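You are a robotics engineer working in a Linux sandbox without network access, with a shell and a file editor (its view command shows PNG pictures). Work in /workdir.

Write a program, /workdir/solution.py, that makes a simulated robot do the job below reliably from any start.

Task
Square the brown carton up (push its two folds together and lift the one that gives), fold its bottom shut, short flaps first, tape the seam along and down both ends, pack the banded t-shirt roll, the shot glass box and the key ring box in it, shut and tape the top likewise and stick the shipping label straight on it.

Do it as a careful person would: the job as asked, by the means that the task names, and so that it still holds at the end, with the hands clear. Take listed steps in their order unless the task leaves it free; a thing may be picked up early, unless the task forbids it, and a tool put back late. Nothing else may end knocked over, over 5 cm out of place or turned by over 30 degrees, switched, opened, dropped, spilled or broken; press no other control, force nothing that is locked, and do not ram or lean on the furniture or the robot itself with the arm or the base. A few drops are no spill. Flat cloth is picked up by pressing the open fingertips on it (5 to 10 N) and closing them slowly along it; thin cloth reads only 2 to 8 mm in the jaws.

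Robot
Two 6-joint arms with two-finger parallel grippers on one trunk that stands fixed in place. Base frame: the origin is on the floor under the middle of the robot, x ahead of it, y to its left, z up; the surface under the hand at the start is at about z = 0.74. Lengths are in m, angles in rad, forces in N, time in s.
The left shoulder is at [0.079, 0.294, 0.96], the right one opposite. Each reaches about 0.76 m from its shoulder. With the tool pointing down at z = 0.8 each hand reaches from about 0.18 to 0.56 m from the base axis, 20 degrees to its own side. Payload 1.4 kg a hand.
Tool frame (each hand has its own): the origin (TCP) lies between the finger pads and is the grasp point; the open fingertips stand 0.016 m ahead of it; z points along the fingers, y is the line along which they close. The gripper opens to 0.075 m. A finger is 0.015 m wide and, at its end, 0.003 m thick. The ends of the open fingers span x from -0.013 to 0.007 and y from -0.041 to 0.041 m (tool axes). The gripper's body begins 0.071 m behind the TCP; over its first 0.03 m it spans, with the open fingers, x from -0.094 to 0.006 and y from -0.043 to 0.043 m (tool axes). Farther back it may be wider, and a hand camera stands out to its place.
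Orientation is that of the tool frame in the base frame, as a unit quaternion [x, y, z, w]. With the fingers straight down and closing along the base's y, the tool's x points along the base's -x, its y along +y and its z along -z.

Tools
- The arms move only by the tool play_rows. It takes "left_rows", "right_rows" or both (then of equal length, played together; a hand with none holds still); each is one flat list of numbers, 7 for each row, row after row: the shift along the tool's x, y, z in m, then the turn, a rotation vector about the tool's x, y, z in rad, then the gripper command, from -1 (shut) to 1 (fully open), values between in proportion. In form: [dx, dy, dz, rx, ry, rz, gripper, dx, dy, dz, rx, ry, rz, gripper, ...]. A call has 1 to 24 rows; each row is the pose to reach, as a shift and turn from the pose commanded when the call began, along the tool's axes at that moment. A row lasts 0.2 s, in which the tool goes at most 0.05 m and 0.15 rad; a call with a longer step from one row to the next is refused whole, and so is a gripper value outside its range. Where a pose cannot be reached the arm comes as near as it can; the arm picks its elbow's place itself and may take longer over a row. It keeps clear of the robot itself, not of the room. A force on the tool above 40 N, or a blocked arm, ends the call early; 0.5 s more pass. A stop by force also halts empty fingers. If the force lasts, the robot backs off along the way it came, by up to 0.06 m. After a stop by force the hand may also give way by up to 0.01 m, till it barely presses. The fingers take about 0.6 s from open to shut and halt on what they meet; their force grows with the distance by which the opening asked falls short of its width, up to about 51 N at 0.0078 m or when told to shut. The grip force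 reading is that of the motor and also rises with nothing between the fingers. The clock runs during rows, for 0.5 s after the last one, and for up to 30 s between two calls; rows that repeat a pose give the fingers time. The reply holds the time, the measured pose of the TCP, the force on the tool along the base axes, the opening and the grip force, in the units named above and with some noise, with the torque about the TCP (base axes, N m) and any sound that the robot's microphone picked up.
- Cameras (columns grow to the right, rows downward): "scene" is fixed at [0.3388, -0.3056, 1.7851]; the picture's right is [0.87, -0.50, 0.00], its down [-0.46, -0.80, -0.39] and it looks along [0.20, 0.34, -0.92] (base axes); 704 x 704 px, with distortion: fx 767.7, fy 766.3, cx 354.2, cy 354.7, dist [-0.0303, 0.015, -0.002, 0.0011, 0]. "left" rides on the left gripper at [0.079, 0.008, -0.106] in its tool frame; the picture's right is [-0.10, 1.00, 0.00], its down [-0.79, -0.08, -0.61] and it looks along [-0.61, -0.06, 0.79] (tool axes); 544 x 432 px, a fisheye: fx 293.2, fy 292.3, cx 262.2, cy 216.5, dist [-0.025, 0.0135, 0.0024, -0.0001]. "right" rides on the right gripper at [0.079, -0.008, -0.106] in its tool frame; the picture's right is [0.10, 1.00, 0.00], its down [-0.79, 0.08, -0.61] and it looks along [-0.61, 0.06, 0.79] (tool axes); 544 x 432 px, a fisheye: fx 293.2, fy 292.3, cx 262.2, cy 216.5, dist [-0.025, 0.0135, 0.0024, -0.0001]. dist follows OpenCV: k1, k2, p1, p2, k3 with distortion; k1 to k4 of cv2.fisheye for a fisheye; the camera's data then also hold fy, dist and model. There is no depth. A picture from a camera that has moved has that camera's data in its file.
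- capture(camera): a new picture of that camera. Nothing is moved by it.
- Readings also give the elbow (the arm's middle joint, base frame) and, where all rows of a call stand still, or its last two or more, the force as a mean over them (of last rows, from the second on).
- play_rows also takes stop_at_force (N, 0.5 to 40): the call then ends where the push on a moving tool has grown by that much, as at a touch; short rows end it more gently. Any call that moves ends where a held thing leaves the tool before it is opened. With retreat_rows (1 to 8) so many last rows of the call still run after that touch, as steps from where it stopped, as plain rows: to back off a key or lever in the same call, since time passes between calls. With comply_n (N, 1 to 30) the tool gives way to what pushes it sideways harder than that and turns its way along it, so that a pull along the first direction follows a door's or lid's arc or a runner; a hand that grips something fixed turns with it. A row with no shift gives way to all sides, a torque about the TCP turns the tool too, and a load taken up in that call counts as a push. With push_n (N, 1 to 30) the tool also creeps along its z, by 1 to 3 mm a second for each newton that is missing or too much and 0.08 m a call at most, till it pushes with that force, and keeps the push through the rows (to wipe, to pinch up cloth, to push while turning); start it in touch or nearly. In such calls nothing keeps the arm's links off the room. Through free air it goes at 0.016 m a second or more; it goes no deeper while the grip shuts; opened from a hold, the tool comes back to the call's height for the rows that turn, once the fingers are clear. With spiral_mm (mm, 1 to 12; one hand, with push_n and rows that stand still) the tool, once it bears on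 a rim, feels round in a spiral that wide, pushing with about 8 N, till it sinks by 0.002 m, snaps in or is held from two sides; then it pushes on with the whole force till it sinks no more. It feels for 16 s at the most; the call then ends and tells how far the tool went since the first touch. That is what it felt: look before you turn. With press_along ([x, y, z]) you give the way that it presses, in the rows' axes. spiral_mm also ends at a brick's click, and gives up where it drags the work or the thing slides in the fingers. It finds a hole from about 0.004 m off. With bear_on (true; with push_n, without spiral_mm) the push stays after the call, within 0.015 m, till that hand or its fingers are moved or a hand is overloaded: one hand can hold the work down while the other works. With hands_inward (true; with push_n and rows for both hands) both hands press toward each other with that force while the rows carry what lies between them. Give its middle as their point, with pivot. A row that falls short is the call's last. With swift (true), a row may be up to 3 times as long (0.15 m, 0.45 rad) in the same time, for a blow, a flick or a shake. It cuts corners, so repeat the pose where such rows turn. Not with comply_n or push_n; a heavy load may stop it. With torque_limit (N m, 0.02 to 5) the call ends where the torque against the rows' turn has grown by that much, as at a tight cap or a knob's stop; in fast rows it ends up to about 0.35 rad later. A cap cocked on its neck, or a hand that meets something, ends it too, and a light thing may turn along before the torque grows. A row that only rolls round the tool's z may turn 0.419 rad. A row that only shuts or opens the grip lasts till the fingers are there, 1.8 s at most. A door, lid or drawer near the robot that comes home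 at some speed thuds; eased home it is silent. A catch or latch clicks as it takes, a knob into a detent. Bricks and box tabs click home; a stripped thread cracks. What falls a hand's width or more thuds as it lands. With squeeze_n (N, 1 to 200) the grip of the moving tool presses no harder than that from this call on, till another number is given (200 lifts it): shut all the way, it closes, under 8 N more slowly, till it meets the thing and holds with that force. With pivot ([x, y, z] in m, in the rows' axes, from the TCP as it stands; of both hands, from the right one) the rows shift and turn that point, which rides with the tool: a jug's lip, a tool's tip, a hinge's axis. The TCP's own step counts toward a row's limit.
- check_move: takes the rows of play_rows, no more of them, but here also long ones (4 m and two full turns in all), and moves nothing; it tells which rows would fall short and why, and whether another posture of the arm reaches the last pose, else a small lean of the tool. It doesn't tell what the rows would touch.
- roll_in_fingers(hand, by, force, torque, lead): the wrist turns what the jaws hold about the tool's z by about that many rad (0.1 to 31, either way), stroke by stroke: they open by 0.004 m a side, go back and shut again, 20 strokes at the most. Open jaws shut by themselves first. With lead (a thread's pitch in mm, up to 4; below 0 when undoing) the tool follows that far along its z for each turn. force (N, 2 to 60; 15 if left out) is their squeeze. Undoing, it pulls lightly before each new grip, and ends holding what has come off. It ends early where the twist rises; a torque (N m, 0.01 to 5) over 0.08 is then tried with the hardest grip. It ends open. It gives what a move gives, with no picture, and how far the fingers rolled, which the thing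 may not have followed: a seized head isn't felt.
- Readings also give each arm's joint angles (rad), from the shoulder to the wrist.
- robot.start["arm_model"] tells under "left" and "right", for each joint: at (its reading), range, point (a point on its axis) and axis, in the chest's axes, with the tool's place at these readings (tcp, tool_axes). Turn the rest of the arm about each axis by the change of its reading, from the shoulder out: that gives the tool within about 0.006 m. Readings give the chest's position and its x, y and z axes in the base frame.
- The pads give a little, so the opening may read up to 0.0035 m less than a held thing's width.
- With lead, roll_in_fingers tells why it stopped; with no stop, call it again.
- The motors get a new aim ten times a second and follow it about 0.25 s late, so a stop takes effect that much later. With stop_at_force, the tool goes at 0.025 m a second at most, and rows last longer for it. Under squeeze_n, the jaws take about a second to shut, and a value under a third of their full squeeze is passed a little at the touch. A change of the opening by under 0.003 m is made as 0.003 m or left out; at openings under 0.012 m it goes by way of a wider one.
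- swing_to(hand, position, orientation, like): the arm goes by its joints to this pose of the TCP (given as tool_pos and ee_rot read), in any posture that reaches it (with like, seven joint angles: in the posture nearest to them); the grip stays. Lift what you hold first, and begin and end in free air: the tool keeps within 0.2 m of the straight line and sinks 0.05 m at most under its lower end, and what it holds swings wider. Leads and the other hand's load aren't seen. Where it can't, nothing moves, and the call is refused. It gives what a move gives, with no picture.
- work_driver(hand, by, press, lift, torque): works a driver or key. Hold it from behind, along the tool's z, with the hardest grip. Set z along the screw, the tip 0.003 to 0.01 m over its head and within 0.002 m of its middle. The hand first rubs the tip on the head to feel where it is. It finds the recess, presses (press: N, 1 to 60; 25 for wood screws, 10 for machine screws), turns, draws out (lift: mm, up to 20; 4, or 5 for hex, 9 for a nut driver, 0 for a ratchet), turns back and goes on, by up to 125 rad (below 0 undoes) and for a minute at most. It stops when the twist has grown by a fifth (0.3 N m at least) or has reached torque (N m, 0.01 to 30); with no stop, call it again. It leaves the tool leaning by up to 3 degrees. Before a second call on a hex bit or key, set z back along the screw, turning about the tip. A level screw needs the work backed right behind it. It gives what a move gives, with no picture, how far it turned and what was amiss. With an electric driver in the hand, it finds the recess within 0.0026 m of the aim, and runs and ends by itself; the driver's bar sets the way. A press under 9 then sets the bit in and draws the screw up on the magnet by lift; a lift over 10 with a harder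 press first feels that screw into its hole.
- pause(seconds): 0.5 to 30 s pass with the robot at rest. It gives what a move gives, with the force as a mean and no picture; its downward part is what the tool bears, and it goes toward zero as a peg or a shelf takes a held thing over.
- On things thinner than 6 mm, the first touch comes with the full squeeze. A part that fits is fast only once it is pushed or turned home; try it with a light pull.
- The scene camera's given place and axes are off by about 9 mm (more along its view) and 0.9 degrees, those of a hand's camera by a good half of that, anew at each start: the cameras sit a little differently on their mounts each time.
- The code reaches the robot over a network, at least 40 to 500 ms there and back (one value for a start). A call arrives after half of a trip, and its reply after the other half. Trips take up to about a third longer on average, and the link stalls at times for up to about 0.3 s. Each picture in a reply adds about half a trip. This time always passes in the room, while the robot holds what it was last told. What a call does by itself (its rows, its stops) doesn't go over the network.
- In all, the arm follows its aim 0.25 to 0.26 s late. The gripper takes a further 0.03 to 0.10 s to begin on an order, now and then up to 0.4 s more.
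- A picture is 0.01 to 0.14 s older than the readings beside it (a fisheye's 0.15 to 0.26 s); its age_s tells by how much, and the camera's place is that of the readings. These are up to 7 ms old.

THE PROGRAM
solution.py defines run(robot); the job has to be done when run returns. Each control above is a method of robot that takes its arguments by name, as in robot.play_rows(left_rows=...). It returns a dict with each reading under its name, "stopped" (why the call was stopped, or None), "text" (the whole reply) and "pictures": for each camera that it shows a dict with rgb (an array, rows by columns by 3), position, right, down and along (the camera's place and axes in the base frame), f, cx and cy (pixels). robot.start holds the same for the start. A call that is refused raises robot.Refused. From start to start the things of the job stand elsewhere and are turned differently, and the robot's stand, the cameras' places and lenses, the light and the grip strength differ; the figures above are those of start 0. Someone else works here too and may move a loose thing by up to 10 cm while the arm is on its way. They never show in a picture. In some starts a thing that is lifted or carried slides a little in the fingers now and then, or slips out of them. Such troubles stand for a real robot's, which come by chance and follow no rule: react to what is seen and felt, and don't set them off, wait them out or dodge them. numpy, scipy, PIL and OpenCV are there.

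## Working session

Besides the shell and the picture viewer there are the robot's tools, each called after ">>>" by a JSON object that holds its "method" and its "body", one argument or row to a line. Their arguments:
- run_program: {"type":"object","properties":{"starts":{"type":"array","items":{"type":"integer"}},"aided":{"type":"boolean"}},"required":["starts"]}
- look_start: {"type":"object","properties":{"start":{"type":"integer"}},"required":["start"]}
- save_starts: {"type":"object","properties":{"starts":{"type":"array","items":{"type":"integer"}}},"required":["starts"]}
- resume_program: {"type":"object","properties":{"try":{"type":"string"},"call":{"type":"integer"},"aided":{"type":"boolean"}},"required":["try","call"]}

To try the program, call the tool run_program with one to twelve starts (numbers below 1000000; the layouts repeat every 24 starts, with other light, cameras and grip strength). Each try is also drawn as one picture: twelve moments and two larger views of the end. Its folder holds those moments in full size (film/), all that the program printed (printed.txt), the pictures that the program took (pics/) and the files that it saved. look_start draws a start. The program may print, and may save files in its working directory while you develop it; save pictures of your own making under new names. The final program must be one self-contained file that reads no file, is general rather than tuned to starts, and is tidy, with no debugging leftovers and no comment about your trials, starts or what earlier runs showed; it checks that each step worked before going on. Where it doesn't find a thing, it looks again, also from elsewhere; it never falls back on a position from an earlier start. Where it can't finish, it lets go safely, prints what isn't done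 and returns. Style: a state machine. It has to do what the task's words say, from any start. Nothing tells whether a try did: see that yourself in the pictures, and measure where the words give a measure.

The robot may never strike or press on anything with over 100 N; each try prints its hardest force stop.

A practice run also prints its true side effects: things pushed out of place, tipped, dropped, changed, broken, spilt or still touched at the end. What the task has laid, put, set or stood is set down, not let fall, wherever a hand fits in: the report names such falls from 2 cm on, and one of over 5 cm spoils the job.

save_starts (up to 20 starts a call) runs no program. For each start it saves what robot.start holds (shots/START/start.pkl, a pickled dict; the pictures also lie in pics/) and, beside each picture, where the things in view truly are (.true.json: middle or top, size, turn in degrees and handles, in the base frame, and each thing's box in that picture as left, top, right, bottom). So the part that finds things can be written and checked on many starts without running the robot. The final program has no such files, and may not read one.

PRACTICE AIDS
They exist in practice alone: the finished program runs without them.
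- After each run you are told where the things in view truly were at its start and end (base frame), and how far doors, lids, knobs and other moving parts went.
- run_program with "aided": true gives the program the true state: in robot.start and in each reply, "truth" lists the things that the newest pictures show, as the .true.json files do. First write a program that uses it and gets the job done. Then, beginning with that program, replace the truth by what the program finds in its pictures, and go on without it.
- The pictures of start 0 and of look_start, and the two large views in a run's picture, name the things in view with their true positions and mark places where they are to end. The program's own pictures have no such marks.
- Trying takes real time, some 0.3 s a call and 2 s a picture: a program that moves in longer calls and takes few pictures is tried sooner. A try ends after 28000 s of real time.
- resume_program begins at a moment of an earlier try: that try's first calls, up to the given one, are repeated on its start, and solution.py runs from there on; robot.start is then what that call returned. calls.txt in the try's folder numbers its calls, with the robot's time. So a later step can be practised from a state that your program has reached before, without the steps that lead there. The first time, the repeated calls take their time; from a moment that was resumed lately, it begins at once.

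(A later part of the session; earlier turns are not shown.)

>>> {"method": "resume_program", "body": {
  "try": "134_start354",
  "call": 312
}}

```text
start 354: the program ran to its end; ended at 861 s after 109 calls; force stops 0; side effects: none; picture: runs/136_start354/film.png
truly, at the start (base frame, m): banded t-shirt roll middle [0.338, 0.311, 0.76], turned 33.0 degrees; brown carton inside top [0.448, 0.053, 0.818], turned 162.0 degrees; shot glass box middle [0.274, -0.146, 0.762], turned -15.0 degrees; key ring box middle [0.525, -0.222, 0.753], turned 140.0 degrees; shipping label middle [0.653, -0.15, 0.815], turned -78.0 degrees; brown carton back bottom flap middle [0.32, 0.143, 0.751], turned to 0.0 degrees (shut 90.0, open 0.0); silicone wrap middle [0.422, -0.398, 0.772], turned -90.0 degrees; white shot glass middle [0.417, -0.676, 0.78], turned -90.0 degrees; brown carton back wall middle [0.291, 0.058, 0.751], turned to 178.0 degrees (shut 90.0, open 0.0); brown carton front bottom flap middle [0.462, 0.095, 0.742], turned to 0.0 degrees (shut 90.0, open 0.0); oven rack middle [0.482, -0.54, 0.799], turned -90.0 degrees; brown carton left bottom flap middle [0.489, 0.082, 0.748], turned to 0.0 degrees (shut 90.0, open 0.0); silicone wrap middle [0.505, -0.398, 0.772], turned -90.0 degrees; brown carton left wall middle [0.462, 0.001, 0.748], turned to 2.0 degrees (shut 90.0, open 0.0); silicone wrap middle [0.422, -0.315, 0.772], turned -90.0 degrees; brown carton back top flap middle [0.263, -0.026, 0.751], turned to 0.0 degrees (shut 90.0, open 0.0)
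truly, at the end (base frame, m): brown carton middle [0.377, 0.072, 0.866], turned -153.0 degrees; banded t-shirt roll middle [0.302, 0.32, 0.76], turned 0.0 degrees; brown carton inside top [0.411, 0.004, 0.911], turned -153.0 degrees; shot glass box middle [0.281, -0.317, 0.762], turned 0.0 degrees; key ring box middle [0.285, -0.423, 0.753], turned 105.0 degrees; shipping label middle [0.653, -0.15, 0.815], turned -78.0 degrees; silicone wrap middle [0.422, -0.398, 0.772], turned -90.0 degrees; silicone wrap middle [0.422, -0.315, 0.772], turned -90.0 degrees; folded printed t-shirt middle [0.338, 0.566, 0.792], turned -90.0 degrees; folded printed t-shirt middle [0.344, 0.56, 0.771], turned -89.0 degrees; silicone wrap middle [0.505, -0.398, 0.772], turned -90.0 degrees; folded printed t-shirt middle [0.347, 0.564, 0.75], turned -91.0 degrees; silicone wrap middle [0.505, -0.315, 0.772], turned -90.0 degrees; oven rack middle [0.482, -0.54, 0.799], turned -90.0 degrees; brown carton right wall middle [0.316, -0.045, 0.866], turned to 89.7 degrees (shut 90.0, open 0.0); brown carton front bottom flap middle [0.394, 0.038, 0.917], turned to 90.3 degrees (shut 90.0, open 0.0)
truly, parts that move: brown carton back bottom flap turns from 90 (shut) to 0 (open) degrees: 0 at the start, -8.9 to 90.3 on the way, 90.3 at the end; brown carton back wall turns from 90 (shut) to 0 (open) degrees: 178 at the start, 45 to 178 on the way, 90.3 at the end; brown carton front bottom flap turns from 90 (shut) to 0 (open) degrees: 0 at the start, -8.1 to 90.3 on the way, 90.3 at the end; brown carton left bottom flap turns from 90 (shut) to 0 (open) degrees: 0 at the start, -0.9 to 95.8 on the way, 90 at the end; brown carton left wall turns from 90 (shut) to 0 (open) degrees: 2 at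 the start, 2 to 135 on the way, 89.7 at the end; brown carton back top flap turns from 90 (shut) to 0 (open) degrees: 0 at the start, -2.2 to 2.4 on the way, 1.5 at the end; brown carton right top flap turns from 90 (shut) to 0 (open) degrees: -0 at the start, -0.1 to -0 on the way, 0 at the end; brown carton front top flap turns from 90 (shut) to 0 (open) degrees: 0 at the start, -0.3 to 2.2 on the way, 0 at the end
stow_gun: practice drop
stow_gun: the tape gun is not to be seen
```

```bash
cd /workdir; d=$(ls -d runs/136_*); cat $d/log.txt | cut -c1-160 | head -30; ls $d/film
```

```text
== stow_gun #312 t=672
   >> #313 heard: thud
** TROUBLE stow_gun #316 practice drop ['stow_gun:2196', 'set_down:1395', 'travel:1287']
== stow_gun #322 t=687
  #324 scene find_thing tape gun None (0.9s)
  #327 scene find_thing tape gun None (1.1s)
  #330 left find_thing tape gun None (0.7s)
  #332 left find_thing tape gun None (0.6s)
  #334 left find_thing tape gun None (1.0s)
  #336 left find_thing tape gun None (0.6s)
  #338 left find_thing tape gun None (0.8s)
  #340 left find_thing tape gun None (0.9s)
  #342 left find_thing tape gun None (1.1s)
  #344 left find_thing tape gun None (0.6s)
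  #346 left find_thing tape gun None (0.7s)
  #348 left find_thing tape gun None (1.0s)
  #352 right find_thing tape gun None (0.9s)
  #354 right find_thing tape gun None (1.0s)
  #356 right find_thing tape gun None (0.8s)
  #358 right find_thing tape gun None (1.2s)
  #360 right find_thing tape gun None (0.6s)
  #362 right find_thing tape gun None (0.8s)
  #364 right find_thing tape gun None (0.8s)
  #366 right find_thing tape gun None (0.6s)
  #368 right find_thing tape gun None (0.9s)
** TROUBLE stow_gun #369 the tape gun is not to be seen ['stow_gun:2198', 'move_gun:1967', 'find:1346']
== stow_gun #375 t=781
  #376 scene find_thing tape gun None (1.0s)
  #379 scene find_thing tape gun None (1.1s)
  #382 left find_thing tape gun None (0.6s)
00_0s.png
01_38s.png
02_79s.png
03_115s.png
04_162s.png
05_236s.png
06_334s.png
07_473s.png
08_654s.png
09_699s.png
10_781s.png
11_861s.png
```

```bash
cd /workdir && dev/final && wc -l solution.py && grep -n "note(\|check(" solution.py | head; ls dev tmp | head -80
```

```text
2336 lines; longest 159 ; never read: ['_', '__doc__']
2335 solution.py
dev:
build
cam.py
cmap
crop.py
dbg.py
dry
dryall
dryrun
e1.py
e10.py
e11.py
e12.py
e13.py
e14.py
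e15.py
e16.py
e17.py
e18.py
e19.py
e2.py
e20.py
e21.py
e22.py
e23.py
e24.py
e25.py
e26.py
e27.py
e28.py
e29.py
e3.py
e30.py
e31.py
e32.py
e33.py
e34.py
e35.py
e36.py
e37.py
e38.py
e39.py
e4.py
e40.py
e41.py
e42.py
e43.py
e44.py
e5.py
e6.py
e7.py
e8.py
e9.py
ed.py
final
flaps.py
gun.py
gundrop
harness.py
kin.py
last
layouts.pkl
lib.py
mk.sh
mont.py
off.py
pic
plan.py
rig.py
show
st
steps.py
tc.py
tcar.py
trec.py
tshots.py
vc
x_arm.py

tmp:
```

>>> {"method": "run_program", "body": {
  "starts": [367,368,369,370,371,372,373,374,375,376,377,378]
}}

```text
start 367: the program ran to its end; ended at 1236 s after 534 calls; force stops 0; side effects: none; picture: runs/137_start367/film.png
truly, at the start (base frame, m): banded t-shirt roll middle [0.28, 0.068, 0.76], turned 82.0 degrees; brown carton inside top [0.467, 0.06, 0.818], turned -90.0 degrees; shot glass box middle [0.346, -0.31, 0.762], turned -91.0 degrees; key ring box middle [0.303, -0.128, 0.753], turned -100.0 degrees; shipping label middle [0.492, -0.28, 0.815], turned -103.0 degrees; brown carton back bottom flap middle [0.422, -0.09, 0.751], turned to 0.0 degrees (shut 90.0, open 0.0); brown carton left bottom flap middle [0.426, 0.09, 0.748], turned to 0.0 degrees (shut 90.0, open 0.0); brown carton front bottom flap middle [0.422, 0.06, 0.742], turned to 0.0 degrees (shut 90.0, open 0.0); label feeder middle [0.517, -0.286, 0.777], turned -103.0 degrees; brown carton back wall middle [0.511, -0.09, 0.751], turned to 178.0 degrees (shut 90.0, open 0.0); brown carton left wall middle [0.511, 0.09, 0.748], turned to 2.0 degrees (shut 90.0, open 0.0); silicone wrap middle [0.422, -0.415, 0.772], turned -90.0 degrees; brown carton back top flap middle [0.6, -0.091, 0.751], turned to 0.0 degrees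 (shut 90.0, open 0.0); silicone wrap middle [0.505, -0.415, 0.772], turned -90.0 degrees; brown carton left top flap middle [0.596, 0.089, 0.748], turned to 0.0 degrees (shut 90.0, open 0.0); red tape gun middle [0.557, 0.26, 0.769], turned 4.0 degrees
truly, at the end (base frame, m): brown carton middle [0.38, 0.071, 0.792], turned 29.0 degrees; shipping label middle [0.409, 0.024, 0.845], turned -60.0 degrees; folded printed t-shirt middle [0.338, 0.466, 0.792], turned -90.0 degrees; folded printed t-shirt middle [0.344, 0.46, 0.771], turned -89.0 degrees; folded printed t-shirt middle [0.347, 0.464, 0.75], turned -91.0 degrees; silicone wrap middle [0.422, -0.415, 0.772], turned -90.0 degrees; silicone wrap middle [0.422, -0.498, 0.772], turned -90.0 degrees; silicone wrap middle [0.505, -0.415, 0.772], turned -90.0 degrees; label feeder middle [0.518, -0.286, 0.777], turned -104.0 degrees; silicone wrap middle [0.505, -0.498, 0.772], turned -90.0 degrees; red tape gun middle [0.558, 0.259, 0.769], turned 5.0 degrees; brown carton front top flap middle [0.399, 0.038, 0.843], turned to 90.2 degrees (shut 90.0, open 0.0); brown carton left top flap middle [0.358, -0.029, 0.839], turned to 89.9 degrees (shut 90.0, open 0.0); brown carton left wall middle [0.325, -0.048, 0.792], turned to 89.7 degrees (shut 90.0, open 0.0); oven rack middle [0.482, -0.64, 0.799], turned -90.0 degrees; brown carton back top flap middle [0.437, -0.029, 0.843], turned to 90.0 degrees (shut 90.0, open 0.0)
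truly, parts that move: brown carton back bottom flap turns from 90 (shut) to 0 (open) degrees: 0 at the start, -10 to 90.3 on the way, 90 at the end; brown carton left bottom flap turns from 90 (shut) to 0 (open) degrees: 0 at the start, -1.7 to 97 on the way, 89.7 at the end; brown carton front bottom flap turns from 90 (shut) to 0 (open) degrees: 0 at the start, -6.4 to 90.3 on the way, 90 at the end; brown carton back wall turns from 90 (shut) to 0 (open) degrees: 178 at the start, 45 to 178 on the way, 90.3 at the end; brown carton left wall turns from 90 (shut) to 0 (open) degrees: 2 at the start, 2 to 135 on the way, 89.7 at the end; brown carton back top flap turns from 90 (shut) to 0 (open) degrees: 0 at the start, -2.5 to 90.3 on the way, 90 at the end; brown carton left top flap turns from 90 (shut) to 0 (open) degrees: 0 at the start, 0 to 94.4 on the way, 89.9 at the end; brown carton front top flap turns from 90 (shut) to 0 (open) degrees: 0 at the start, -0.6 to 90.3 on the way, 90.2 at the end

start 368: the program ran to its end; ended at 1390 s after 594 calls; force stops 0; side effects: none; picture: runs/137_start368/film.png
truly, at the start (base frame, m): banded t-shirt roll middle [0.334, 0.333, 0.76], turned 118.0 degrees; brown carton inside top [0.398, 0.109, 0.818], turned -97.0 degrees; shot glass box middle [0.49, -0.223, 0.762], turned 16.0 degrees; key ring box middle [0.326, -0.229, 0.753], turned -64.0 degrees; shipping label middle [0.597, -0.227, 0.815], turned -83.0 degrees; brown carton left bottom flap middle [0.362, 0.144, 0.748], turned to 0.0 degrees (shut 90.0, open 0.0); brown carton front bottom flap middle [0.354, 0.114, 0.742], turned to 0.0 degrees (shut 90.0, open 0.0); brown carton left wall middle [0.446, 0.134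, 0.748], turned to 2.0 degrees (shut 90.0, open 0.0); silicone wrap middle [0.422, -0.398, 0.772], turned -90.0 degrees; brown carton left top flap middle [0.53, 0.123, 0.748], turned to 0.0 degrees (shut 90.0, open 0.0); silicone wrap middle [0.422, -0.315, 0.772], turned -90.0 degrees; brown carton front top flap middle [0.531, 0.093, 0.742], turned to 0.0 degrees (shut 90.0, open 0.0); brown carton back bottom flap middle [0.336, -0.034, 0.751], turned to 0.0 degrees (shut 90.0, open 0.0); silicone wrap middle [0.505, -0.398, 0.772], turned -90.0 degrees; brown carton back wall middle [0.424, -0.045, 0.751], turned to 178.0 degrees (shut 90.0, open 0.0); oven rack middle [0.482, -0.54, 0.799], turned -90.0 degrees
truly, at the end (base frame, m): brown carton middle [0.373, 0.063, 0.792], turned 29.0 degrees; shipping label middle [0.402, 0.016, 0.845], turned -60.0 degrees; silicone wrap middle [0.422, -0.398, 0.772], turned -90.0 degrees; silicone wrap middle [0.422, -0.315, 0.772], turned -90.0 degrees; folded printed t-shirt middle [0.338, 0.566, 0.792], turned -90.0 degrees; folded printed t-shirt middle [0.344, 0.56, 0.771], turned -89.0 degrees; silicone wrap middle [0.505, -0.398, 0.772], turned -90.0 degrees; folded printed t-shirt middle [0.347, 0.564, 0.75], turned -91.0 degrees; silicone wrap middle [0.505, -0.315, 0.772], turned -90.0 degrees; oven rack middle [0.482, -0.54, 0.799], turned -90.0 degrees; white shot glass middle [0.417, -0.676, 0.78], turned -90.0 degrees; brown carton left top flap middle [0.351, -0.037, 0.839], turned to 89.9 degrees (shut 90.0, open 0.0); brown carton left wall middle [0.318, -0.056, 0.792], turned to 89.6 degrees (shut 90.0, open 0.0); brown carton front top flap middle [0.392, 0.03, 0.843], turned to 90.2 degrees (shut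 90.0, open 0.0); brown carton back top flap middle [0.431, -0.037, 0.843], turned to 89.9 degrees (shut 90.0, open 0.0); brown carton back wall middle [0.449, -0.07, 0.792], turned to 90.4 degrees (shut 90.0, open 0.0)
truly, parts that move: brown carton left bottom flap turns from 90 (shut) to 0 (open) degrees: 0 at the start, -3.3 to 97.3 on the way, 89.7 at the end; brown carton front bottom flap turns from 90 (shut) to 0 (open) degrees: 0 at the start, -7.9 to 90.3 on the way, 89.9 at the end; brown carton left wall turns from 90 (shut) to 0 (open) degrees: 2 at the start, 2 to 135 on the way, 89.6 at the end; brown carton left top flap turns from 90 (shut) to 0 (open) degrees: 0 at the start, 0 to 95.2 on the way, 89.9 at the end; brown carton front top flap turns from 90 (shut) to 0 (open) degrees: 0 at the start, -2.5 to 90.3 on the way, 90.2 at the end; brown carton back bottom flap turns from 90 (shut) to 0 (open) degrees: 0 at the start, -9.3 to 90 on the way, 89.9 at the end; brown carton back wall turns from 90 (shut) to 0 (open) degrees: 178 at the start, 45 to 178 on the way, 90.4 at the end; brown carton right bottom flap turns from 90 (shut) to 0 (open) degrees: -0 at the start, -0 to 95.3 on the way, 89.7 at the end

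start 369: the program ran to its end; ended at 1204 s after 532 calls; force stops 0; side effects: none; picture: runs/137_start369/film.png
truly, at the start (base frame, m): brown carton middle [0.42, 0.081, 0.742], turned -54.0 degrees; banded t-shirt roll middle [0.289, 0.291, 0.76], turned -150.0 degrees; brown carton inside top [0.384, 0.055, 0.818], turned -54.0 degrees; shot glass box middle [0.253, -0.227, 0.762], turned 134.0 degrees; key ring box middle [0.277, -0.098, 0.753], turned 159.0 degrees; shipping label middle [0.65, -0.209, 0.815], turned -116.0 degrees; brown carton back bottom flap middle [0.436, -0.092, 0.751], turned to 0.0 degrees (shut 90.0, open 0.0); brown carton front bottom flap middle [0.348, 0.029, 0.742], turned to 0.0 degrees (shut 90.0, open 0.0); brown carton left bottom flap middle [0.333, 0.056, 0.748], turned to 0.0 degrees (shut 90.0, open 0.0); brown carton left wall middle [0.402, 0.106, 0.748], turned to 2.0 degrees (shut 90.0, open 0.0); brown carton back wall middle [0.508, -0.04, 0.751], turned to 178.0 degrees (shut 90.0, open 0.0); brown carton left top flap middle [0.471, 0.156, 0.748], turned to 0.0 degrees (shut 90.0, open 0.0); brown carton front top flap middle [0.492, 0.134, 0.742], turned to 0.0 degrees (shut 90.0, open 0.0); silicone wrap middle [0.422, -0.365, 0.772], turned -90.0 degrees; brown carton back top flap middle [0.58, 0.012, 0.751], turned to 0.0 degrees (shut 90.0, open 0.0); silicone wrap middle [0.505, -0.365, 0.772], turned -90.0 degrees
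truly, at the end (base frame, m): brown carton middle [0.388, 0.081, 0.792], turned 27.0 degrees; shipping label middle [0.415, 0.034, 0.845], turned -62.0 degrees; folded printed t-shirt middle [0.338, 0.516, 0.792], turned -90.0 degrees; silicone wrap middle [0.422, -0.365, 0.772], turned -90.0 degrees; folded printed t-shirt middle [0.344, 0.51, 0.771], turned -89.0 degrees; silicone wrap middle [0.422, -0.448, 0.772], turned -90.0 degrees; folded printed t-shirt middle [0.347, 0.514, 0.75], turned -91.0 degrees; silicone wrap middle [0.505, -0.365, 0.772], turned -90.0 degrees; silicone wrap middle [0.505, -0.448, 0.772], turned -90.0 degrees; oven rack middle [0.482, -0.59, 0.799], turned -90.0 degrees; brown carton front top flap middle [0.405, 0.046, 0.843], turned to 90.2 degrees (shut 90.0, open 0.0); brown carton left top flap middle [0.361, -0.019, 0.839], turned to 89.9 degrees (shut 90.0, open 0.0); brown carton left wall middle [0.327, -0.036, 0.792], turned to 89.6 degrees (shut 90.0, open 0.0); white shot glass middle [0.417, -0.726, 0.78], turned -90.0 degrees; brown carton right top flap middle [0.484, 0.043, 0.839], turned to 89.9 degrees (shut 90.0, open 0.0); brown carton back top flap middle [0.441, -0.022, 0.843], turned to 90.1 degrees (shut 90.0, open 0.0)
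truly, parts that move: brown carton back bottom flap turns from 90 (shut) to 0 (open) degrees: 0 at the start, -10.1 to 90.3 on the way, 90 at the end; brown carton front bottom flap turns from 90 (shut) to 0 (open) degrees: 0 at the start, -8.5 to 90.3 on the way, 90 at the end; brown carton left bottom flap turns from 90 (shut) to 0 (open) degrees: 0 at the start, -2.8 to 95.7 on the way, 89.7 at the end; brown carton left wall turns from 90 (shut) to 0 (open) degrees: 2 at the start, 2 to 135 on the way, 89.6 at the end; brown carton back wall turns from 90 (shut) to 0 (open) degrees: 178 at the start, 45 to 178 on the way, 90.4 at the end; brown carton left top flap turns from 90 (shut) to 0 (open) degrees: 0 at the start, 0 to 91.9 on the way, 89.9 at the end; brown carton front top flap turns from 90 (shut) to 0 (open) degrees: 0 at the start, -2.3 to 90.3 on the way, 90.2 at the end; brown carton back top flap turns from 90 (shut) to 0 (open) degrees: 0 at the start, -2.2 to 90.3 on the way, 90.1 at the end

start 370: the program ran to its end; ended at 1112 s after 526 calls; force stops 0; side effects: none; picture: runs/137_start370/film.png
truly, at the start (base frame, m): banded t-shirt roll middle [0.409, 0.26, 0.76], turned 131.0 degrees; brown carton inside top [0.39, 0.058, 0.818], turned -99.0 degrees; shot glass box middle [0.322, -0.252, 0.762], turned 1.0 degrees; key ring box middle [0.458, -0.309, 0.753], turned 31.0 degrees; shipping label middle [0.699, -0.296, 0.815], turned -103.0 degrees; silicone wrap middle [0.472, -0.498, 0.772], turned -90.0 degrees; brown carton left bottom flap middle [0.355, 0.094, 0.748], turned to 0.0 degrees (shut 90.0, open 0.0); brown carton front bottom flap middle [0.346, 0.065, 0.742], turned to 0.0 degrees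 (shut 90.0, open 0.0); silicone wrap middle [0.472, -0.415, 0.772], turned -90.0 degrees; brown carton left wall middle [0.439, 0.08, 0.748], turned to 2.0 degrees (shut 90.0, open 0.0); silicone wrap middle [0.555, -0.498, 0.772], turned -90.0 degrees; oven rack middle [0.532, -0.64, 0.799], turned -90.0 degrees; brown carton back bottom flap middle [0.321, -0.083, 0.751], turned to 0.0 degrees (shut 90.0, open 0.0); silicone wrap middle [0.555, -0.415, 0.772], turned -90.0 degrees; white shot glass middle [0.467, -0.776, 0.78], turned -90.0 degrees; brown carton left top flap middle [0.522, 0.066, 0.748], turned to 0.0 degrees (shut 90.0, open 0.0)
truly, at the end (base frame, m): brown carton middle [0.384, 0.076, 0.792], turned 28.0 degrees; shipping label middle [0.411, 0.024, 0.845], turned -63.0 degrees; folded printed t-shirt middle [0.388, 0.466, 0.792], turned -90.0 degrees; folded printed t-shirt middle [0.394, 0.46, 0.771], turned -89.0 degrees; folded printed t-shirt middle [0.397, 0.464, 0.75], turned -91.0 degrees; silicone wrap middle [0.472, -0.415, 0.772], turned -90.0 degrees; silicone wrap middle [0.472, -0.498, 0.772], turned -90.0 degrees; silicone wrap middle [0.555, -0.415, 0.772], turned -90.0 degrees; silicone wrap middle [0.555, -0.498, 0.772], turned -90.0 degrees; brown carton front top flap middle [0.402, 0.042, 0.843], turned to 90.2 degrees (shut 90.0, open 0.0); brown carton left top flap middle [0.36, -0.024, 0.839], turned to 89.9 degrees (shut 90.0, open 0.0); brown carton left wall middle [0.326, -0.042, 0.792], turned to 89.7 degrees (shut 90.0, open 0.0); brown carton back top flap middle [0.439, -0.026, 0.843], turned to 90.1 degrees (shut 90.0, open 0.0); brown carton back wall middle [0.457, -0.06, 0.792], turned to 90.3 degrees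 (shut 90.0, open 0.0); brown carton right top flap middle [0.481, 0.04, 0.839], turned to 89.9 degrees (shut 90.0, open 0.0); oven rack middle [0.532, -0.64, 0.799], turned -90.0 degrees
truly, parts that move: brown carton left bottom flap turns from 90 (shut) to 0 (open) degrees: 0 at the start, -1.8 to 96.7 on the way, 89.7 at the end; brown carton front bottom flap turns from 90 (shut) to 0 (open) degrees: 0 at the start, -7.9 to 90.3 on the way, 90 at the end; brown carton left wall turns from 90 (shut) to 0 (open) degrees: 2 at the start, 2 to 135 on the way, 89.7 at the end; brown carton back bottom flap turns from 90 (shut) to 0 (open) degrees: 0 at the start, -8 to 90.3 on the way, 90 at the end; brown carton left top flap turns from 90 (shut) to 0 (open) degrees: 0 at the start, 0 to 90.8 on the way, 89.9 at the end; brown carton right bottom flap turns from 90 (shut) to 0 (open) degrees: -0 at the start, -1.1 to 91.6 on the way, 89.7 at the end; brown carton back wall turns from 90 (shut) to 0 (open) degrees: 178 at the start, 45 to 178 on the way, 90.3 at the end; brown carton right wall turns from 90 (shut) to 0 (open) degrees: 2 at the start, 2 to 135 on the way, 89.7 at the end

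start 371: the program ran to its end; ended at 1206 s after 544 calls; force stops 0; side effects: none; picture: runs/137_start371/film.png
truly, at the start (base frame, m): banded t-shirt roll middle [0.329, 0.255, 0.76], turned 63.0 degrees; brown carton inside top [0.454, 0.099, 0.818], turned -98.0 degrees; shot glass box middle [0.493, -0.213, 0.762], turned -81.0 degrees; key ring box middle [0.303, -0.214, 0.753], turned -166.0 degrees; shipping label middle [0.625, -0.25, 0.815], turned -53.0 degrees; silicone wrap middle [0.422, -0.448, 0.772], turned -90.0 degrees; brown carton left bottom flap middle [0.418, 0.134, 0.748], turned to 0.0 degrees (shut 90.0, open 0.0); brown carton front bottom flap middle [0.41, 0.105, 0.742], turned to 0.0 degrees (shut 90.0, open 0.0); silicone wrap middle [0.422, -0.365, 0.772], turned -90.0 degrees; brown carton left wall middle [0.502, 0.123, 0.748], turned to 2.0 degrees (shut 90.0, open 0.0); silicone wrap middle [0.505, -0.448, 0.772], turned -90.0 degrees; oven rack middle [0.482, -0.59, 0.799], turned -90.0 degrees; white shot glass middle [0.417, -0.726, 0.78], turned -90.0 degrees; silicone wrap middle [0.505, -0.365, 0.772], turned -90.0 degrees; brown carton back bottom flap middle [0.39, -0.044, 0.751], turned to 0.0 degrees (shut 90.0, open 0.0); brown carton left top flap middle [0.586, 0.111, 0.748], turned to 0.0 degrees (shut 90.0, open 0.0)
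truly, at the end (base frame, m): brown carton middle [0.384, 0.076, 0.792], turned 27.0 degrees; shipping label middle [0.416, 0.026, 0.845], turned -63.0 degrees; folded printed t-shirt middle [0.338, 0.516, 0.792], turned -90.0 degrees; silicone wrap middle [0.422, -0.365, 0.772], turned -90.0 degrees; folded printed t-shirt middle [0.344, 0.51, 0.771], turned -89.0 degrees; silicone wrap middle [0.422, -0.448, 0.772], turned -90.0 degrees; folded printed t-shirt middle [0.347, 0.514, 0.75], turned -91.0 degrees; silicone wrap middle [0.505, -0.365, 0.772], turned -90.0 degrees; silicone wrap middle [0.505, -0.448, 0.772], turned -90.0 degrees; oven rack middle [0.482, -0.59, 0.799], turned -90.0 degrees; brown carton front top flap middle [0.402, 0.042, 0.843], turned to 90.2 degrees (shut 90.0, open 0.0); brown carton left top flap middle [0.359, -0.023, 0.839], turned to 89.9 degrees (shut 90.0, open 0.0); brown carton left wall middle [0.325, -0.041, 0.792], turned to 89.6 degrees (shut 90.0, open 0.0); brown carton back top flap middle [0.438, -0.026, 0.843], turned to 90.1 degrees (shut 90.0, open 0.0); brown carton back wall middle [0.455, -0.06, 0.792], turned to 90.4 degrees (shut 90.0, open 0.0); hold-down cross middle [0.624, -0.425, 0.748], turned -87.0 degrees
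truly, parts that move: brown carton left bottom flap turns from 90 (shut) to 0 (open) degrees: 0 at the start, -0.9 to 98.1 on the way, 89.7 at the end; brown carton front bottom flap turns from 90 (shut) to 0 (open) degrees: 0 at the start, -7.5 to 90.3 on the way, 90 at the end; brown carton left wall turns from 90 (shut) to 0 (open) degrees: 2 at the start, 2 to 135 on the way, 89.6 at the end; brown carton back bottom flap turns from 90 (shut) to 0 (open) degrees: 0 at the start, -6.9 to 90.3 on the way, 90 at the end; brown carton left top flap turns from 90 (shut) to 0 (open) degrees: 0 at the start, 0 to 93.7 on the way, 89.9 at the end; brown carton right bottom flap turns from 90 (shut) to 0 (open) degrees: -0 at the start, -0.1 to 94.1 on the way, 89.7 at the end; brown carton back wall turns from 90 (shut) to 0 (open) degrees: 178 at the start, 45 to 178 on the way, 90.4 at the end; brown carton right wall turns from 90 (shut) to 0 (open) degrees: 2 at the start, 2 to 135 on the way, 89.6 at the end

start 372: the program ran to its end; ended at 1378 s after 556 calls; force stops 0; side effects: none; picture: runs/137_start372/film.png
truly, at the start (base frame, m): banded t-shirt roll middle [0.302, 0.196, 0.76], turned -132.0 degrees; brown carton inside top [0.461, -0.014, 0.818], turned -98.0 degrees; shot glass box middle [0.69, -0.098, 0.762], turned 157.0 degrees; key ring box middle [0.31, -0.321, 0.753], turned -178.0 degrees; shipping label middle [0.664, -0.368, 0.815], turned -101.0 degrees; brown carton back bottom flap middle [0.397, -0.156, 0.751], turned to 0.0 degrees (shut 90.0, open 0.0); brown carton back wall middle [0.485, -0.168, 0.751], turned to 178.0 degrees (shut 90.0, open 0.0); brown carton left bottom flap middle [0.425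, 0.022, 0.748], turned to 0.0 degrees (shut 90.0, open 0.0); brown carton front bottom flap middle [0.417, -0.008, 0.742], turned to 0.0 degrees (shut 90.0, open 0.0); brown carton left wall middle [0.509, 0.01, 0.748], turned to 2.0 degrees (shut 90.0, open 0.0); brown carton back top flap middle [0.573, -0.18, 0.751], turned to 0.0 degrees (shut 90.0, open 0.0); brown carton front top flap middle [0.593, -0.032, 0.742], turned to 0.0 degrees (shut 90.0, open 0.0); brown carton left top flap middle [0.593, -0.001, 0.748], turned to 0.0 degrees (shut 90.0, open 0.0); silicone wrap middle [0.472, -0.465, 0.772], turned -90.0 degrees; folded printed t-shirt middle [0.388, 0.416, 0.792], turned -90.0 degrees; folded printed t-shirt middle [0.394, 0.41, 0.771], turned -89.0 degrees
truly, at the end (base frame, m): brown carton middle [0.381, 0.074, 0.792], turned 28.0 degrees; shipping label middle [0.411, 0.026, 0.845], turned -62.0 degrees; folded printed t-shirt middle [0.388, 0.416, 0.792], turned -90.0 degrees; folded printed t-shirt middle [0.394, 0.41, 0.771], turned -89.0 degrees; folded printed t-shirt middle [0.397, 0.414, 0.75], turned -91.0 degrees; silicone wrap middle [0.472, -0.465, 0.772], turned -90.0 degrees; silicone wrap middle [0.472, -0.548, 0.772], turned -90.0 degrees; silicone wrap middle [0.555, -0.465, 0.772], turned -90.0 degrees; silicone wrap middle [0.555, -0.548, 0.772], turned -90.0 degrees; brown carton front top flap middle [0.399, 0.04, 0.843], turned to 90.2 degrees (shut 90.0, open 0.0); brown carton left top flap middle [0.357, -0.026, 0.839], turned to 89.9 degrees (shut 90.0, open 0.0); brown carton left wall middle [0.323, -0.044, 0.792], turned to 89.6 degrees (shut 90.0, open 0.0); brown carton back top flap middle [0.436, -0.028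, 0.843], turned to 90.0 degrees (shut 90.0, open 0.0); brown carton back wall middle [0.454, -0.062, 0.792], turned to 90.4 degrees (shut 90.0, open 0.0); brown carton right top flap middle [0.478, 0.038, 0.839], turned to 89.9 degrees (shut 90.0, open 0.0)
truly, parts that move: brown carton back bottom flap turns from 90 (shut) to 0 (open) degrees: 0 at the start, -10.7 to 90 on the way, 90 at the end; brown carton back wall turns from 90 (shut) to 0 (open) degrees: 178 at the start, 45 to 178 on the way, 90.4 at the end; brown carton left bottom flap turns from 90 (shut) to 0 (open) degrees: 0 at the start, -0.7 to 96 on the way, 89.7 at the end; brown carton front bottom flap turns from 90 (shut) to 0 (open) degrees: 0 at the start, -9.9 to 90.3 on the way, 90 at the end; brown carton left wall turns from 90 (shut) to 0 (open) degrees: 2 at the start, 2 to 135 on the way, 89.6 at the end; brown carton back top flap turns from 90 (shut) to 0 (open) degrees: 0 at the start, -1.7 to 90.3 on the way, 90 at the end; brown carton front top flap turns from 90 (shut) to 0 (open) degrees: 0 at the start, -1.6 to 90.3 on the way, 90.2 at the end; brown carton left top flap turns from 90 (shut) to 0 (open) degrees: 0 at the start, 0 to 98.1 on the way, 89.9 at the end

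start 373: the program ran to its end; ended at 1402 s after 541 calls; force stops 0; side effects: none; picture: runs/137_start373/film.png
truly, at the start (base frame, m): brown carton middle [0.54, 0.177, 0.742], turned -98.0 degrees; banded t-shirt roll middle [0.314, 0.216, 0.76], turned -97.0 degrees; brown carton inside top [0.496, 0.183, 0.818], turned -98.0 degrees; shot glass box middle [0.525, -0.204, 0.762], turned -136.0 degrees; key ring box middle [0.378, -0.249, 0.753], turned 62.0 degrees; shipping label middle [0.637, -0.191, 0.815], turned -101.0 degrees; folded printed t-shirt middle [0.388, 0.566, 0.792], turned -90.0 degrees; folded printed t-shirt middle [0.394, 0.56, 0.771], turned -89.0 degrees; folded printed t-shirt middle [0.397, 0.565, 0.75], turned -91.0 degrees; silicone wrap middle [0.472, -0.398, 0.772], turned -90.0 degrees; silicone wrap middle [0.472, -0.315, 0.772], turned -90.0 degrees; silicone wrap middle [0.555, -0.398, 0.772], turned -90.0 degrees; oven rack middle [0.532, -0.54, 0.799], turned -90.0 degrees; white shot glass middle [0.467, -0.676, 0.78], turned -90.0 degrees; silicone wrap middle [0.555, -0.315, 0.772], turned -90.0 degrees; brown carton left bottom flap middle [0.46, 0.218, 0.748], turned to 0.0 degrees (shut 90.0, open 0.0)
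truly, at the end (base frame, m): brown carton middle [0.373, 0.066, 0.792], turned 29.0 degrees; shipping label middle [0.399, 0.017, 0.845], turned -61.0 degrees; folded printed t-shirt middle [0.388, 0.566, 0.792], turned -90.0 degrees; silicone wrap middle [0.472, -0.398, 0.772], turned -90.0 degrees; silicone wrap middle [0.472, -0.315, 0.772], turned -90.0 degrees; folded printed t-shirt middle [0.394, 0.56, 0.771], turned -89.0 degrees; folded printed t-shirt middle [0.397, 0.565, 0.75], turned -91.0 degrees; silicone wrap middle [0.555, -0.398, 0.772], turned -90.0 degrees; silicone wrap middle [0.555, -0.315, 0.772], turned -90.0 degrees; oven rack middle [0.532, -0.54, 0.799], turned -90.0 degrees; brown carton left top flap middle [0.35, -0.034, 0.839], turned to 89.9 degrees (shut 90.0, open 0.0); brown carton left wall middle [0.317, -0.053, 0.792], turned to 89.7 degrees (shut 90.0, open 0.0); brown carton front top flap middle [0.391, 0.033, 0.843], turned to 90.2 degrees (shut 90.0, open 0.0); brown carton back top flap middle [0.429, -0.035, 0.843], turned to 90.1 degrees (shut 90.0, open 0.0); white shot glass middle [0.467, -0.676, 0.78], turned -90.0 degrees; brown carton back wall middle [0.447, -0.068, 0.792], turned to 90.3 degrees (shut 90.0, open 0.0)
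truly, parts that move: brown carton left bottom flap turns from 90 (shut) to 0 (open) degrees: 0 at the start, -0.7 to 96.5 on the way, 89.7 at the end; brown carton front bottom flap turns from 90 (shut) to 0 (open) degrees: 0 at the start, -7.7 to 90.3 on the way, 90 at the end; brown carton left wall turns from 90 (shut) to 0 (open) degrees: 2 at the start, 2 to 135 on the way, 89.7 at the end; brown carton back bottom flap turns from 90 (shut) to 0 (open) degrees: 0 at the start, -7.3 to 90.3 on the way, 90 at the end; brown carton right bottom flap turns from 90 (shut) to 0 (open) degrees: -0 at the start, -0 to 90.5 on the way, 89.7 at the end; brown carton right wall turns from 90 (shut) to 0 (open) degrees: 2 at the start, 2 to 135 on the way, 89.7 at the end; brown carton back wall turns from 90 (shut) to 0 (open) degrees: 178 at the start, 45 to 178 on the way, 90.3 at the end; brown carton back top flap turns from 90 (shut) to 0 (open) degrees: 0 at the start, -2.3 to 90.3 on the way, 90.1 at the end

start 374: the program ran to its end; ended at 1199 s after 556 calls; force stops 0; side effects: none; picture: runs/137_start374/film.png
truly, at the start (base frame, m): banded t-shirt roll middle [0.453, 0.376, 0.76], turned 15.0 degrees; brown carton inside top [0.418, 0.174, 0.818], turned -88.0 degrees; shot glass box middle [0.525, -0.192, 0.762], turned -73.0 degrees; key ring box middle [0.381, -0.274, 0.753], turned 41.0 degrees; shipping label middle [0.641, -0.197, 0.815], turned -86.0 degrees; brown carton left bottom flap middle [0.377, 0.202, 0.748], turned to 0.0 degrees (shut 90.0, open 0.0); brown carton left wall middle [0.462, 0.205, 0.748], turned to 2.0 degrees (shut 90.0, open 0.0); brown carton front bottom flap middle [0.374, 0.172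, 0.742], turned to 0.0 degrees (shut 90.0, open 0.0); brown carton left top flap middle [0.547, 0.209, 0.748], turned to 0.0 degrees (shut 90.0, open 0.0); silicone wrap middle [0.472, -0.398, 0.772], turned -90.0 degrees; brown carton front top flap middle [0.552, 0.179, 0.742], turned to 0.0 degrees (shut 90.0, open 0.0); silicone wrap middle [0.472, -0.315, 0.772], turned -90.0 degrees; brown carton back bottom flap middle [0.38, 0.022, 0.751], turned to 0.0 degrees (shut 90.0, open 0.0); brown carton back wall middle [0.468, 0.025, 0.751], turned to 178.0 degrees (shut 90.0, open 0.0); folded printed t-shirt middle [0.388, 0.566, 0.792], turned -90.0 degrees; folded printed t-shirt middle [0.394, 0.56, 0.771], turned -89.0 degrees
truly, at the end (base frame, m): brown carton middle [0.384, 0.076, 0.792], turned 27.0 degrees; shipping label middle [0.41, 0.025, 0.845], turned -63.0 degrees; silicone wrap middle [0.472, -0.398, 0.772], turned -90.0 degrees; silicone wrap middle [0.472, -0.315, 0.772], turned -90.0 degrees; folded printed t-shirt middle [0.388, 0.566, 0.792], turned -90.0 degrees; folded printed t-shirt middle [0.394, 0.56, 0.771], turned -89.0 degrees; folded printed t-shirt middle [0.397, 0.565, 0.75], turned -91.0 degrees; silicone wrap middle [0.555, -0.398, 0.772], turned -90.0 degrees; silicone wrap middle [0.555, -0.315, 0.772], turned -90.0 degrees; oven rack middle [0.532, -0.54, 0.799], turned -90.0 degrees; brown carton front top flap middle [0.401, 0.042, 0.843], turned to 90.2 degrees (shut 90.0, open 0.0); brown carton left top flap middle [0.358, -0.024, 0.839], turned to 89.9 degrees (shut 90.0, open 0.0); brown carton left wall middle [0.325, -0.041, 0.792], turned to 89.6 degrees (shut 90.0, open 0.0); white shot glass middle [0.467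, -0.676, 0.78], turned -90.0 degrees; brown carton back top flap middle [0.438, -0.026, 0.843], turned to 90.1 degrees (shut 90.0, open 0.0); brown carton back wall middle [0.455, -0.06, 0.792], turned to 90.4 degrees (shut 90.0, open 0.0)
truly, parts that move: brown carton left bottom flap turns from 90 (shut) to 0 (open) degrees: 0 at the start, -1 to 97.7 on the way, 89.7 at the end; brown carton left wall turns from 90 (shut) to 0 (open) degrees: 2 at the start, 2 to 135 on the way, 89.6 at the end; brown carton front bottom flap turns from 90 (shut) to 0 (open) degrees: 0 at the start, -8.4 to 90.3 on the way, 90 at the end; brown carton left top flap turns from 90 (shut) to 0 (open) degrees: 0 at the start, 0 to 92.1 on the way, 89.9 at the end; brown carton front top flap turns from 90 (shut) to 0 (open) degrees: 0 at the start, -0.8 to 90.3 on the way, 90.2 at the end; brown carton back bottom flap turns from 90 (shut) to 0 (open) degrees: 0 at the start, -9.1 to 90.3 on the way, 90 at the end; brown carton back wall turns from 90 (shut) to 0 (open) degrees: 178 at the start, 45 to 178 on the way, 90.4 at the end; brown carton right bottom flap turns from 90 (shut) to 0 (open) degrees: -0 at the start, -0 to 93.1 on the way, 89.7 at the end

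start 375: the program ran to its end; ended at 1216 s after 551 calls; force stops 0; side effects: none; picture: runs/137_start375/film.png
truly, at the start (base frame, m): banded t-shirt roll middle [0.332, 0.227, 0.76], turned -179.0 degrees; brown carton inside top [0.459, 0.026, 0.818], turned -90.0 degrees; shot glass box middle [0.433, -0.299, 0.762], turned -111.0 degrees; key ring box middle [0.256, -0.221, 0.753], turned -169.0 degrees; shipping label middle [0.619, -0.3, 0.815], turned -80.0 degrees; brown carton back bottom flap middle [0.414, -0.124, 0.751], turned to 0.0 degrees (shut 90.0, open 0.0); brown carton left bottom flap middle [0.419, 0.056, 0.748], turned to 0.0 degrees (shut 90.0, open 0.0); brown carton front bottom flap middle [0.415, 0.026, 0.742], turned to 0.0 degrees (shut 90.0, open 0.0); brown carton back wall middle [0.502, -0.124, 0.751], turned to 178.0 degrees (shut 90.0, open 0.0); brown carton left wall middle [0.504, 0.056, 0.748], turned to 2.0 degrees (shut 90.0, open 0.0); brown carton back top flap middle [0.591, -0.125, 0.751], turned to 0.0 degrees (shut 90.0, open 0.0); silicone wrap middle [0.422, -0.415, 0.772], turned -90.0 degrees; brown carton left top flap middle [0.589, 0.055, 0.748], turned to 0.0 degrees (shut 90.0, open 0.0); brown carton front top flap middle [0.592, 0.025, 0.742], turned to 0.0 degrees (shut 90.0, open 0.0); silicone wrap middle [0.505, -0.415, 0.772], turned -90.0 degrees; folded printed t-shirt middle [0.338, 0.466, 0.792], turned -90.0 degrees
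truly, at the end (base frame, m): brown carton middle [0.374, 0.063, 0.792], turned 30.0 degrees; shipping label middle [0.407, 0.013, 0.845], turned -61.0 degrees; folded printed t-shirt middle [0.338, 0.466, 0.792], turned -90.0 degrees; folded printed t-shirt middle [0.344, 0.46, 0.771], turned -89.0 degrees; silicone wrap middle [0.422, -0.415, 0.772], turned -90.0 degrees; folded printed t-shirt middle [0.347, 0.464, 0.75], turned -91.0 degrees; silicone wrap middle [0.422, -0.498, 0.772], turned -90.0 degrees; silicone wrap middle [0.505, -0.415, 0.772], turned -90.0 degrees; silicone wrap middle [0.505, -0.498, 0.772], turned -90.0 degrees; brown carton left top flap middle [0.354, -0.038, 0.839], turned to 89.9 degrees (shut 90.0, open 0.0); brown carton left wall middle [0.321, -0.057, 0.792], turned to 89.5 degrees (shut 90.0, open 0.0); brown carton back top flap middle [0.433, -0.037, 0.843], turned to 90.1 degrees (shut 90.0, open 0.0); brown carton back wall middle [0.452, -0.07, 0.792], turned to 90.5 degrees (shut 90.0, open 0.0); oven rack middle [0.482, -0.64, 0.799], turned -90.0 degrees; brown carton front top flap middle [0.393, 0.03, 0.843], turned to 90.2 degrees (shut 90.0, open 0.0); label feeder middle [0.645, -0.295, 0.777], turned -81.0 degrees
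truly, parts that move: brown carton back bottom flap turns from 90 (shut) to 0 (open) degrees: 0 at the start, -10.6 to 90.3 on the way, 90 at the end; brown carton left bottom flap turns from 90 (shut) to 0 (open) degrees: 0 at the start, -1 to 93.9 on the way, 89.7 at the end; brown carton front bottom flap turns from 90 (shut) to 0 (open) degrees: 0 at the start, -7.9 to 90.3 on the way, 90 at the end; brown carton back wall turns from 90 (shut) to 0 (open) degrees: 178 at the start, 45 to 178 on the way, 90.5 at the end; brown carton left wall turns from 90 (shut) to 0 (open) degrees: 2 at the start, 2 to 135 on the way, 89.5 at the end; brown carton back top flap turns from 90 (shut) to 0 (open) degrees: 0 at the start, -2.5 to 90.3 on the way, 90.1 at the end; brown carton left top flap turns from 90 (shut) to 0 (open) degrees: 0 at the start, 0 to 90 on the way, 89.9 at the end; brown carton front top flap turns from 90 (shut) to 0 (open) degrees: 0 at the start, -1.8 to 90.3 on the way, 90.2 at the end

start 376: the program ran to its end; ended at 1149 s after 588 calls; force stops 0; side effects: none; picture: runs/137_start376/film.png
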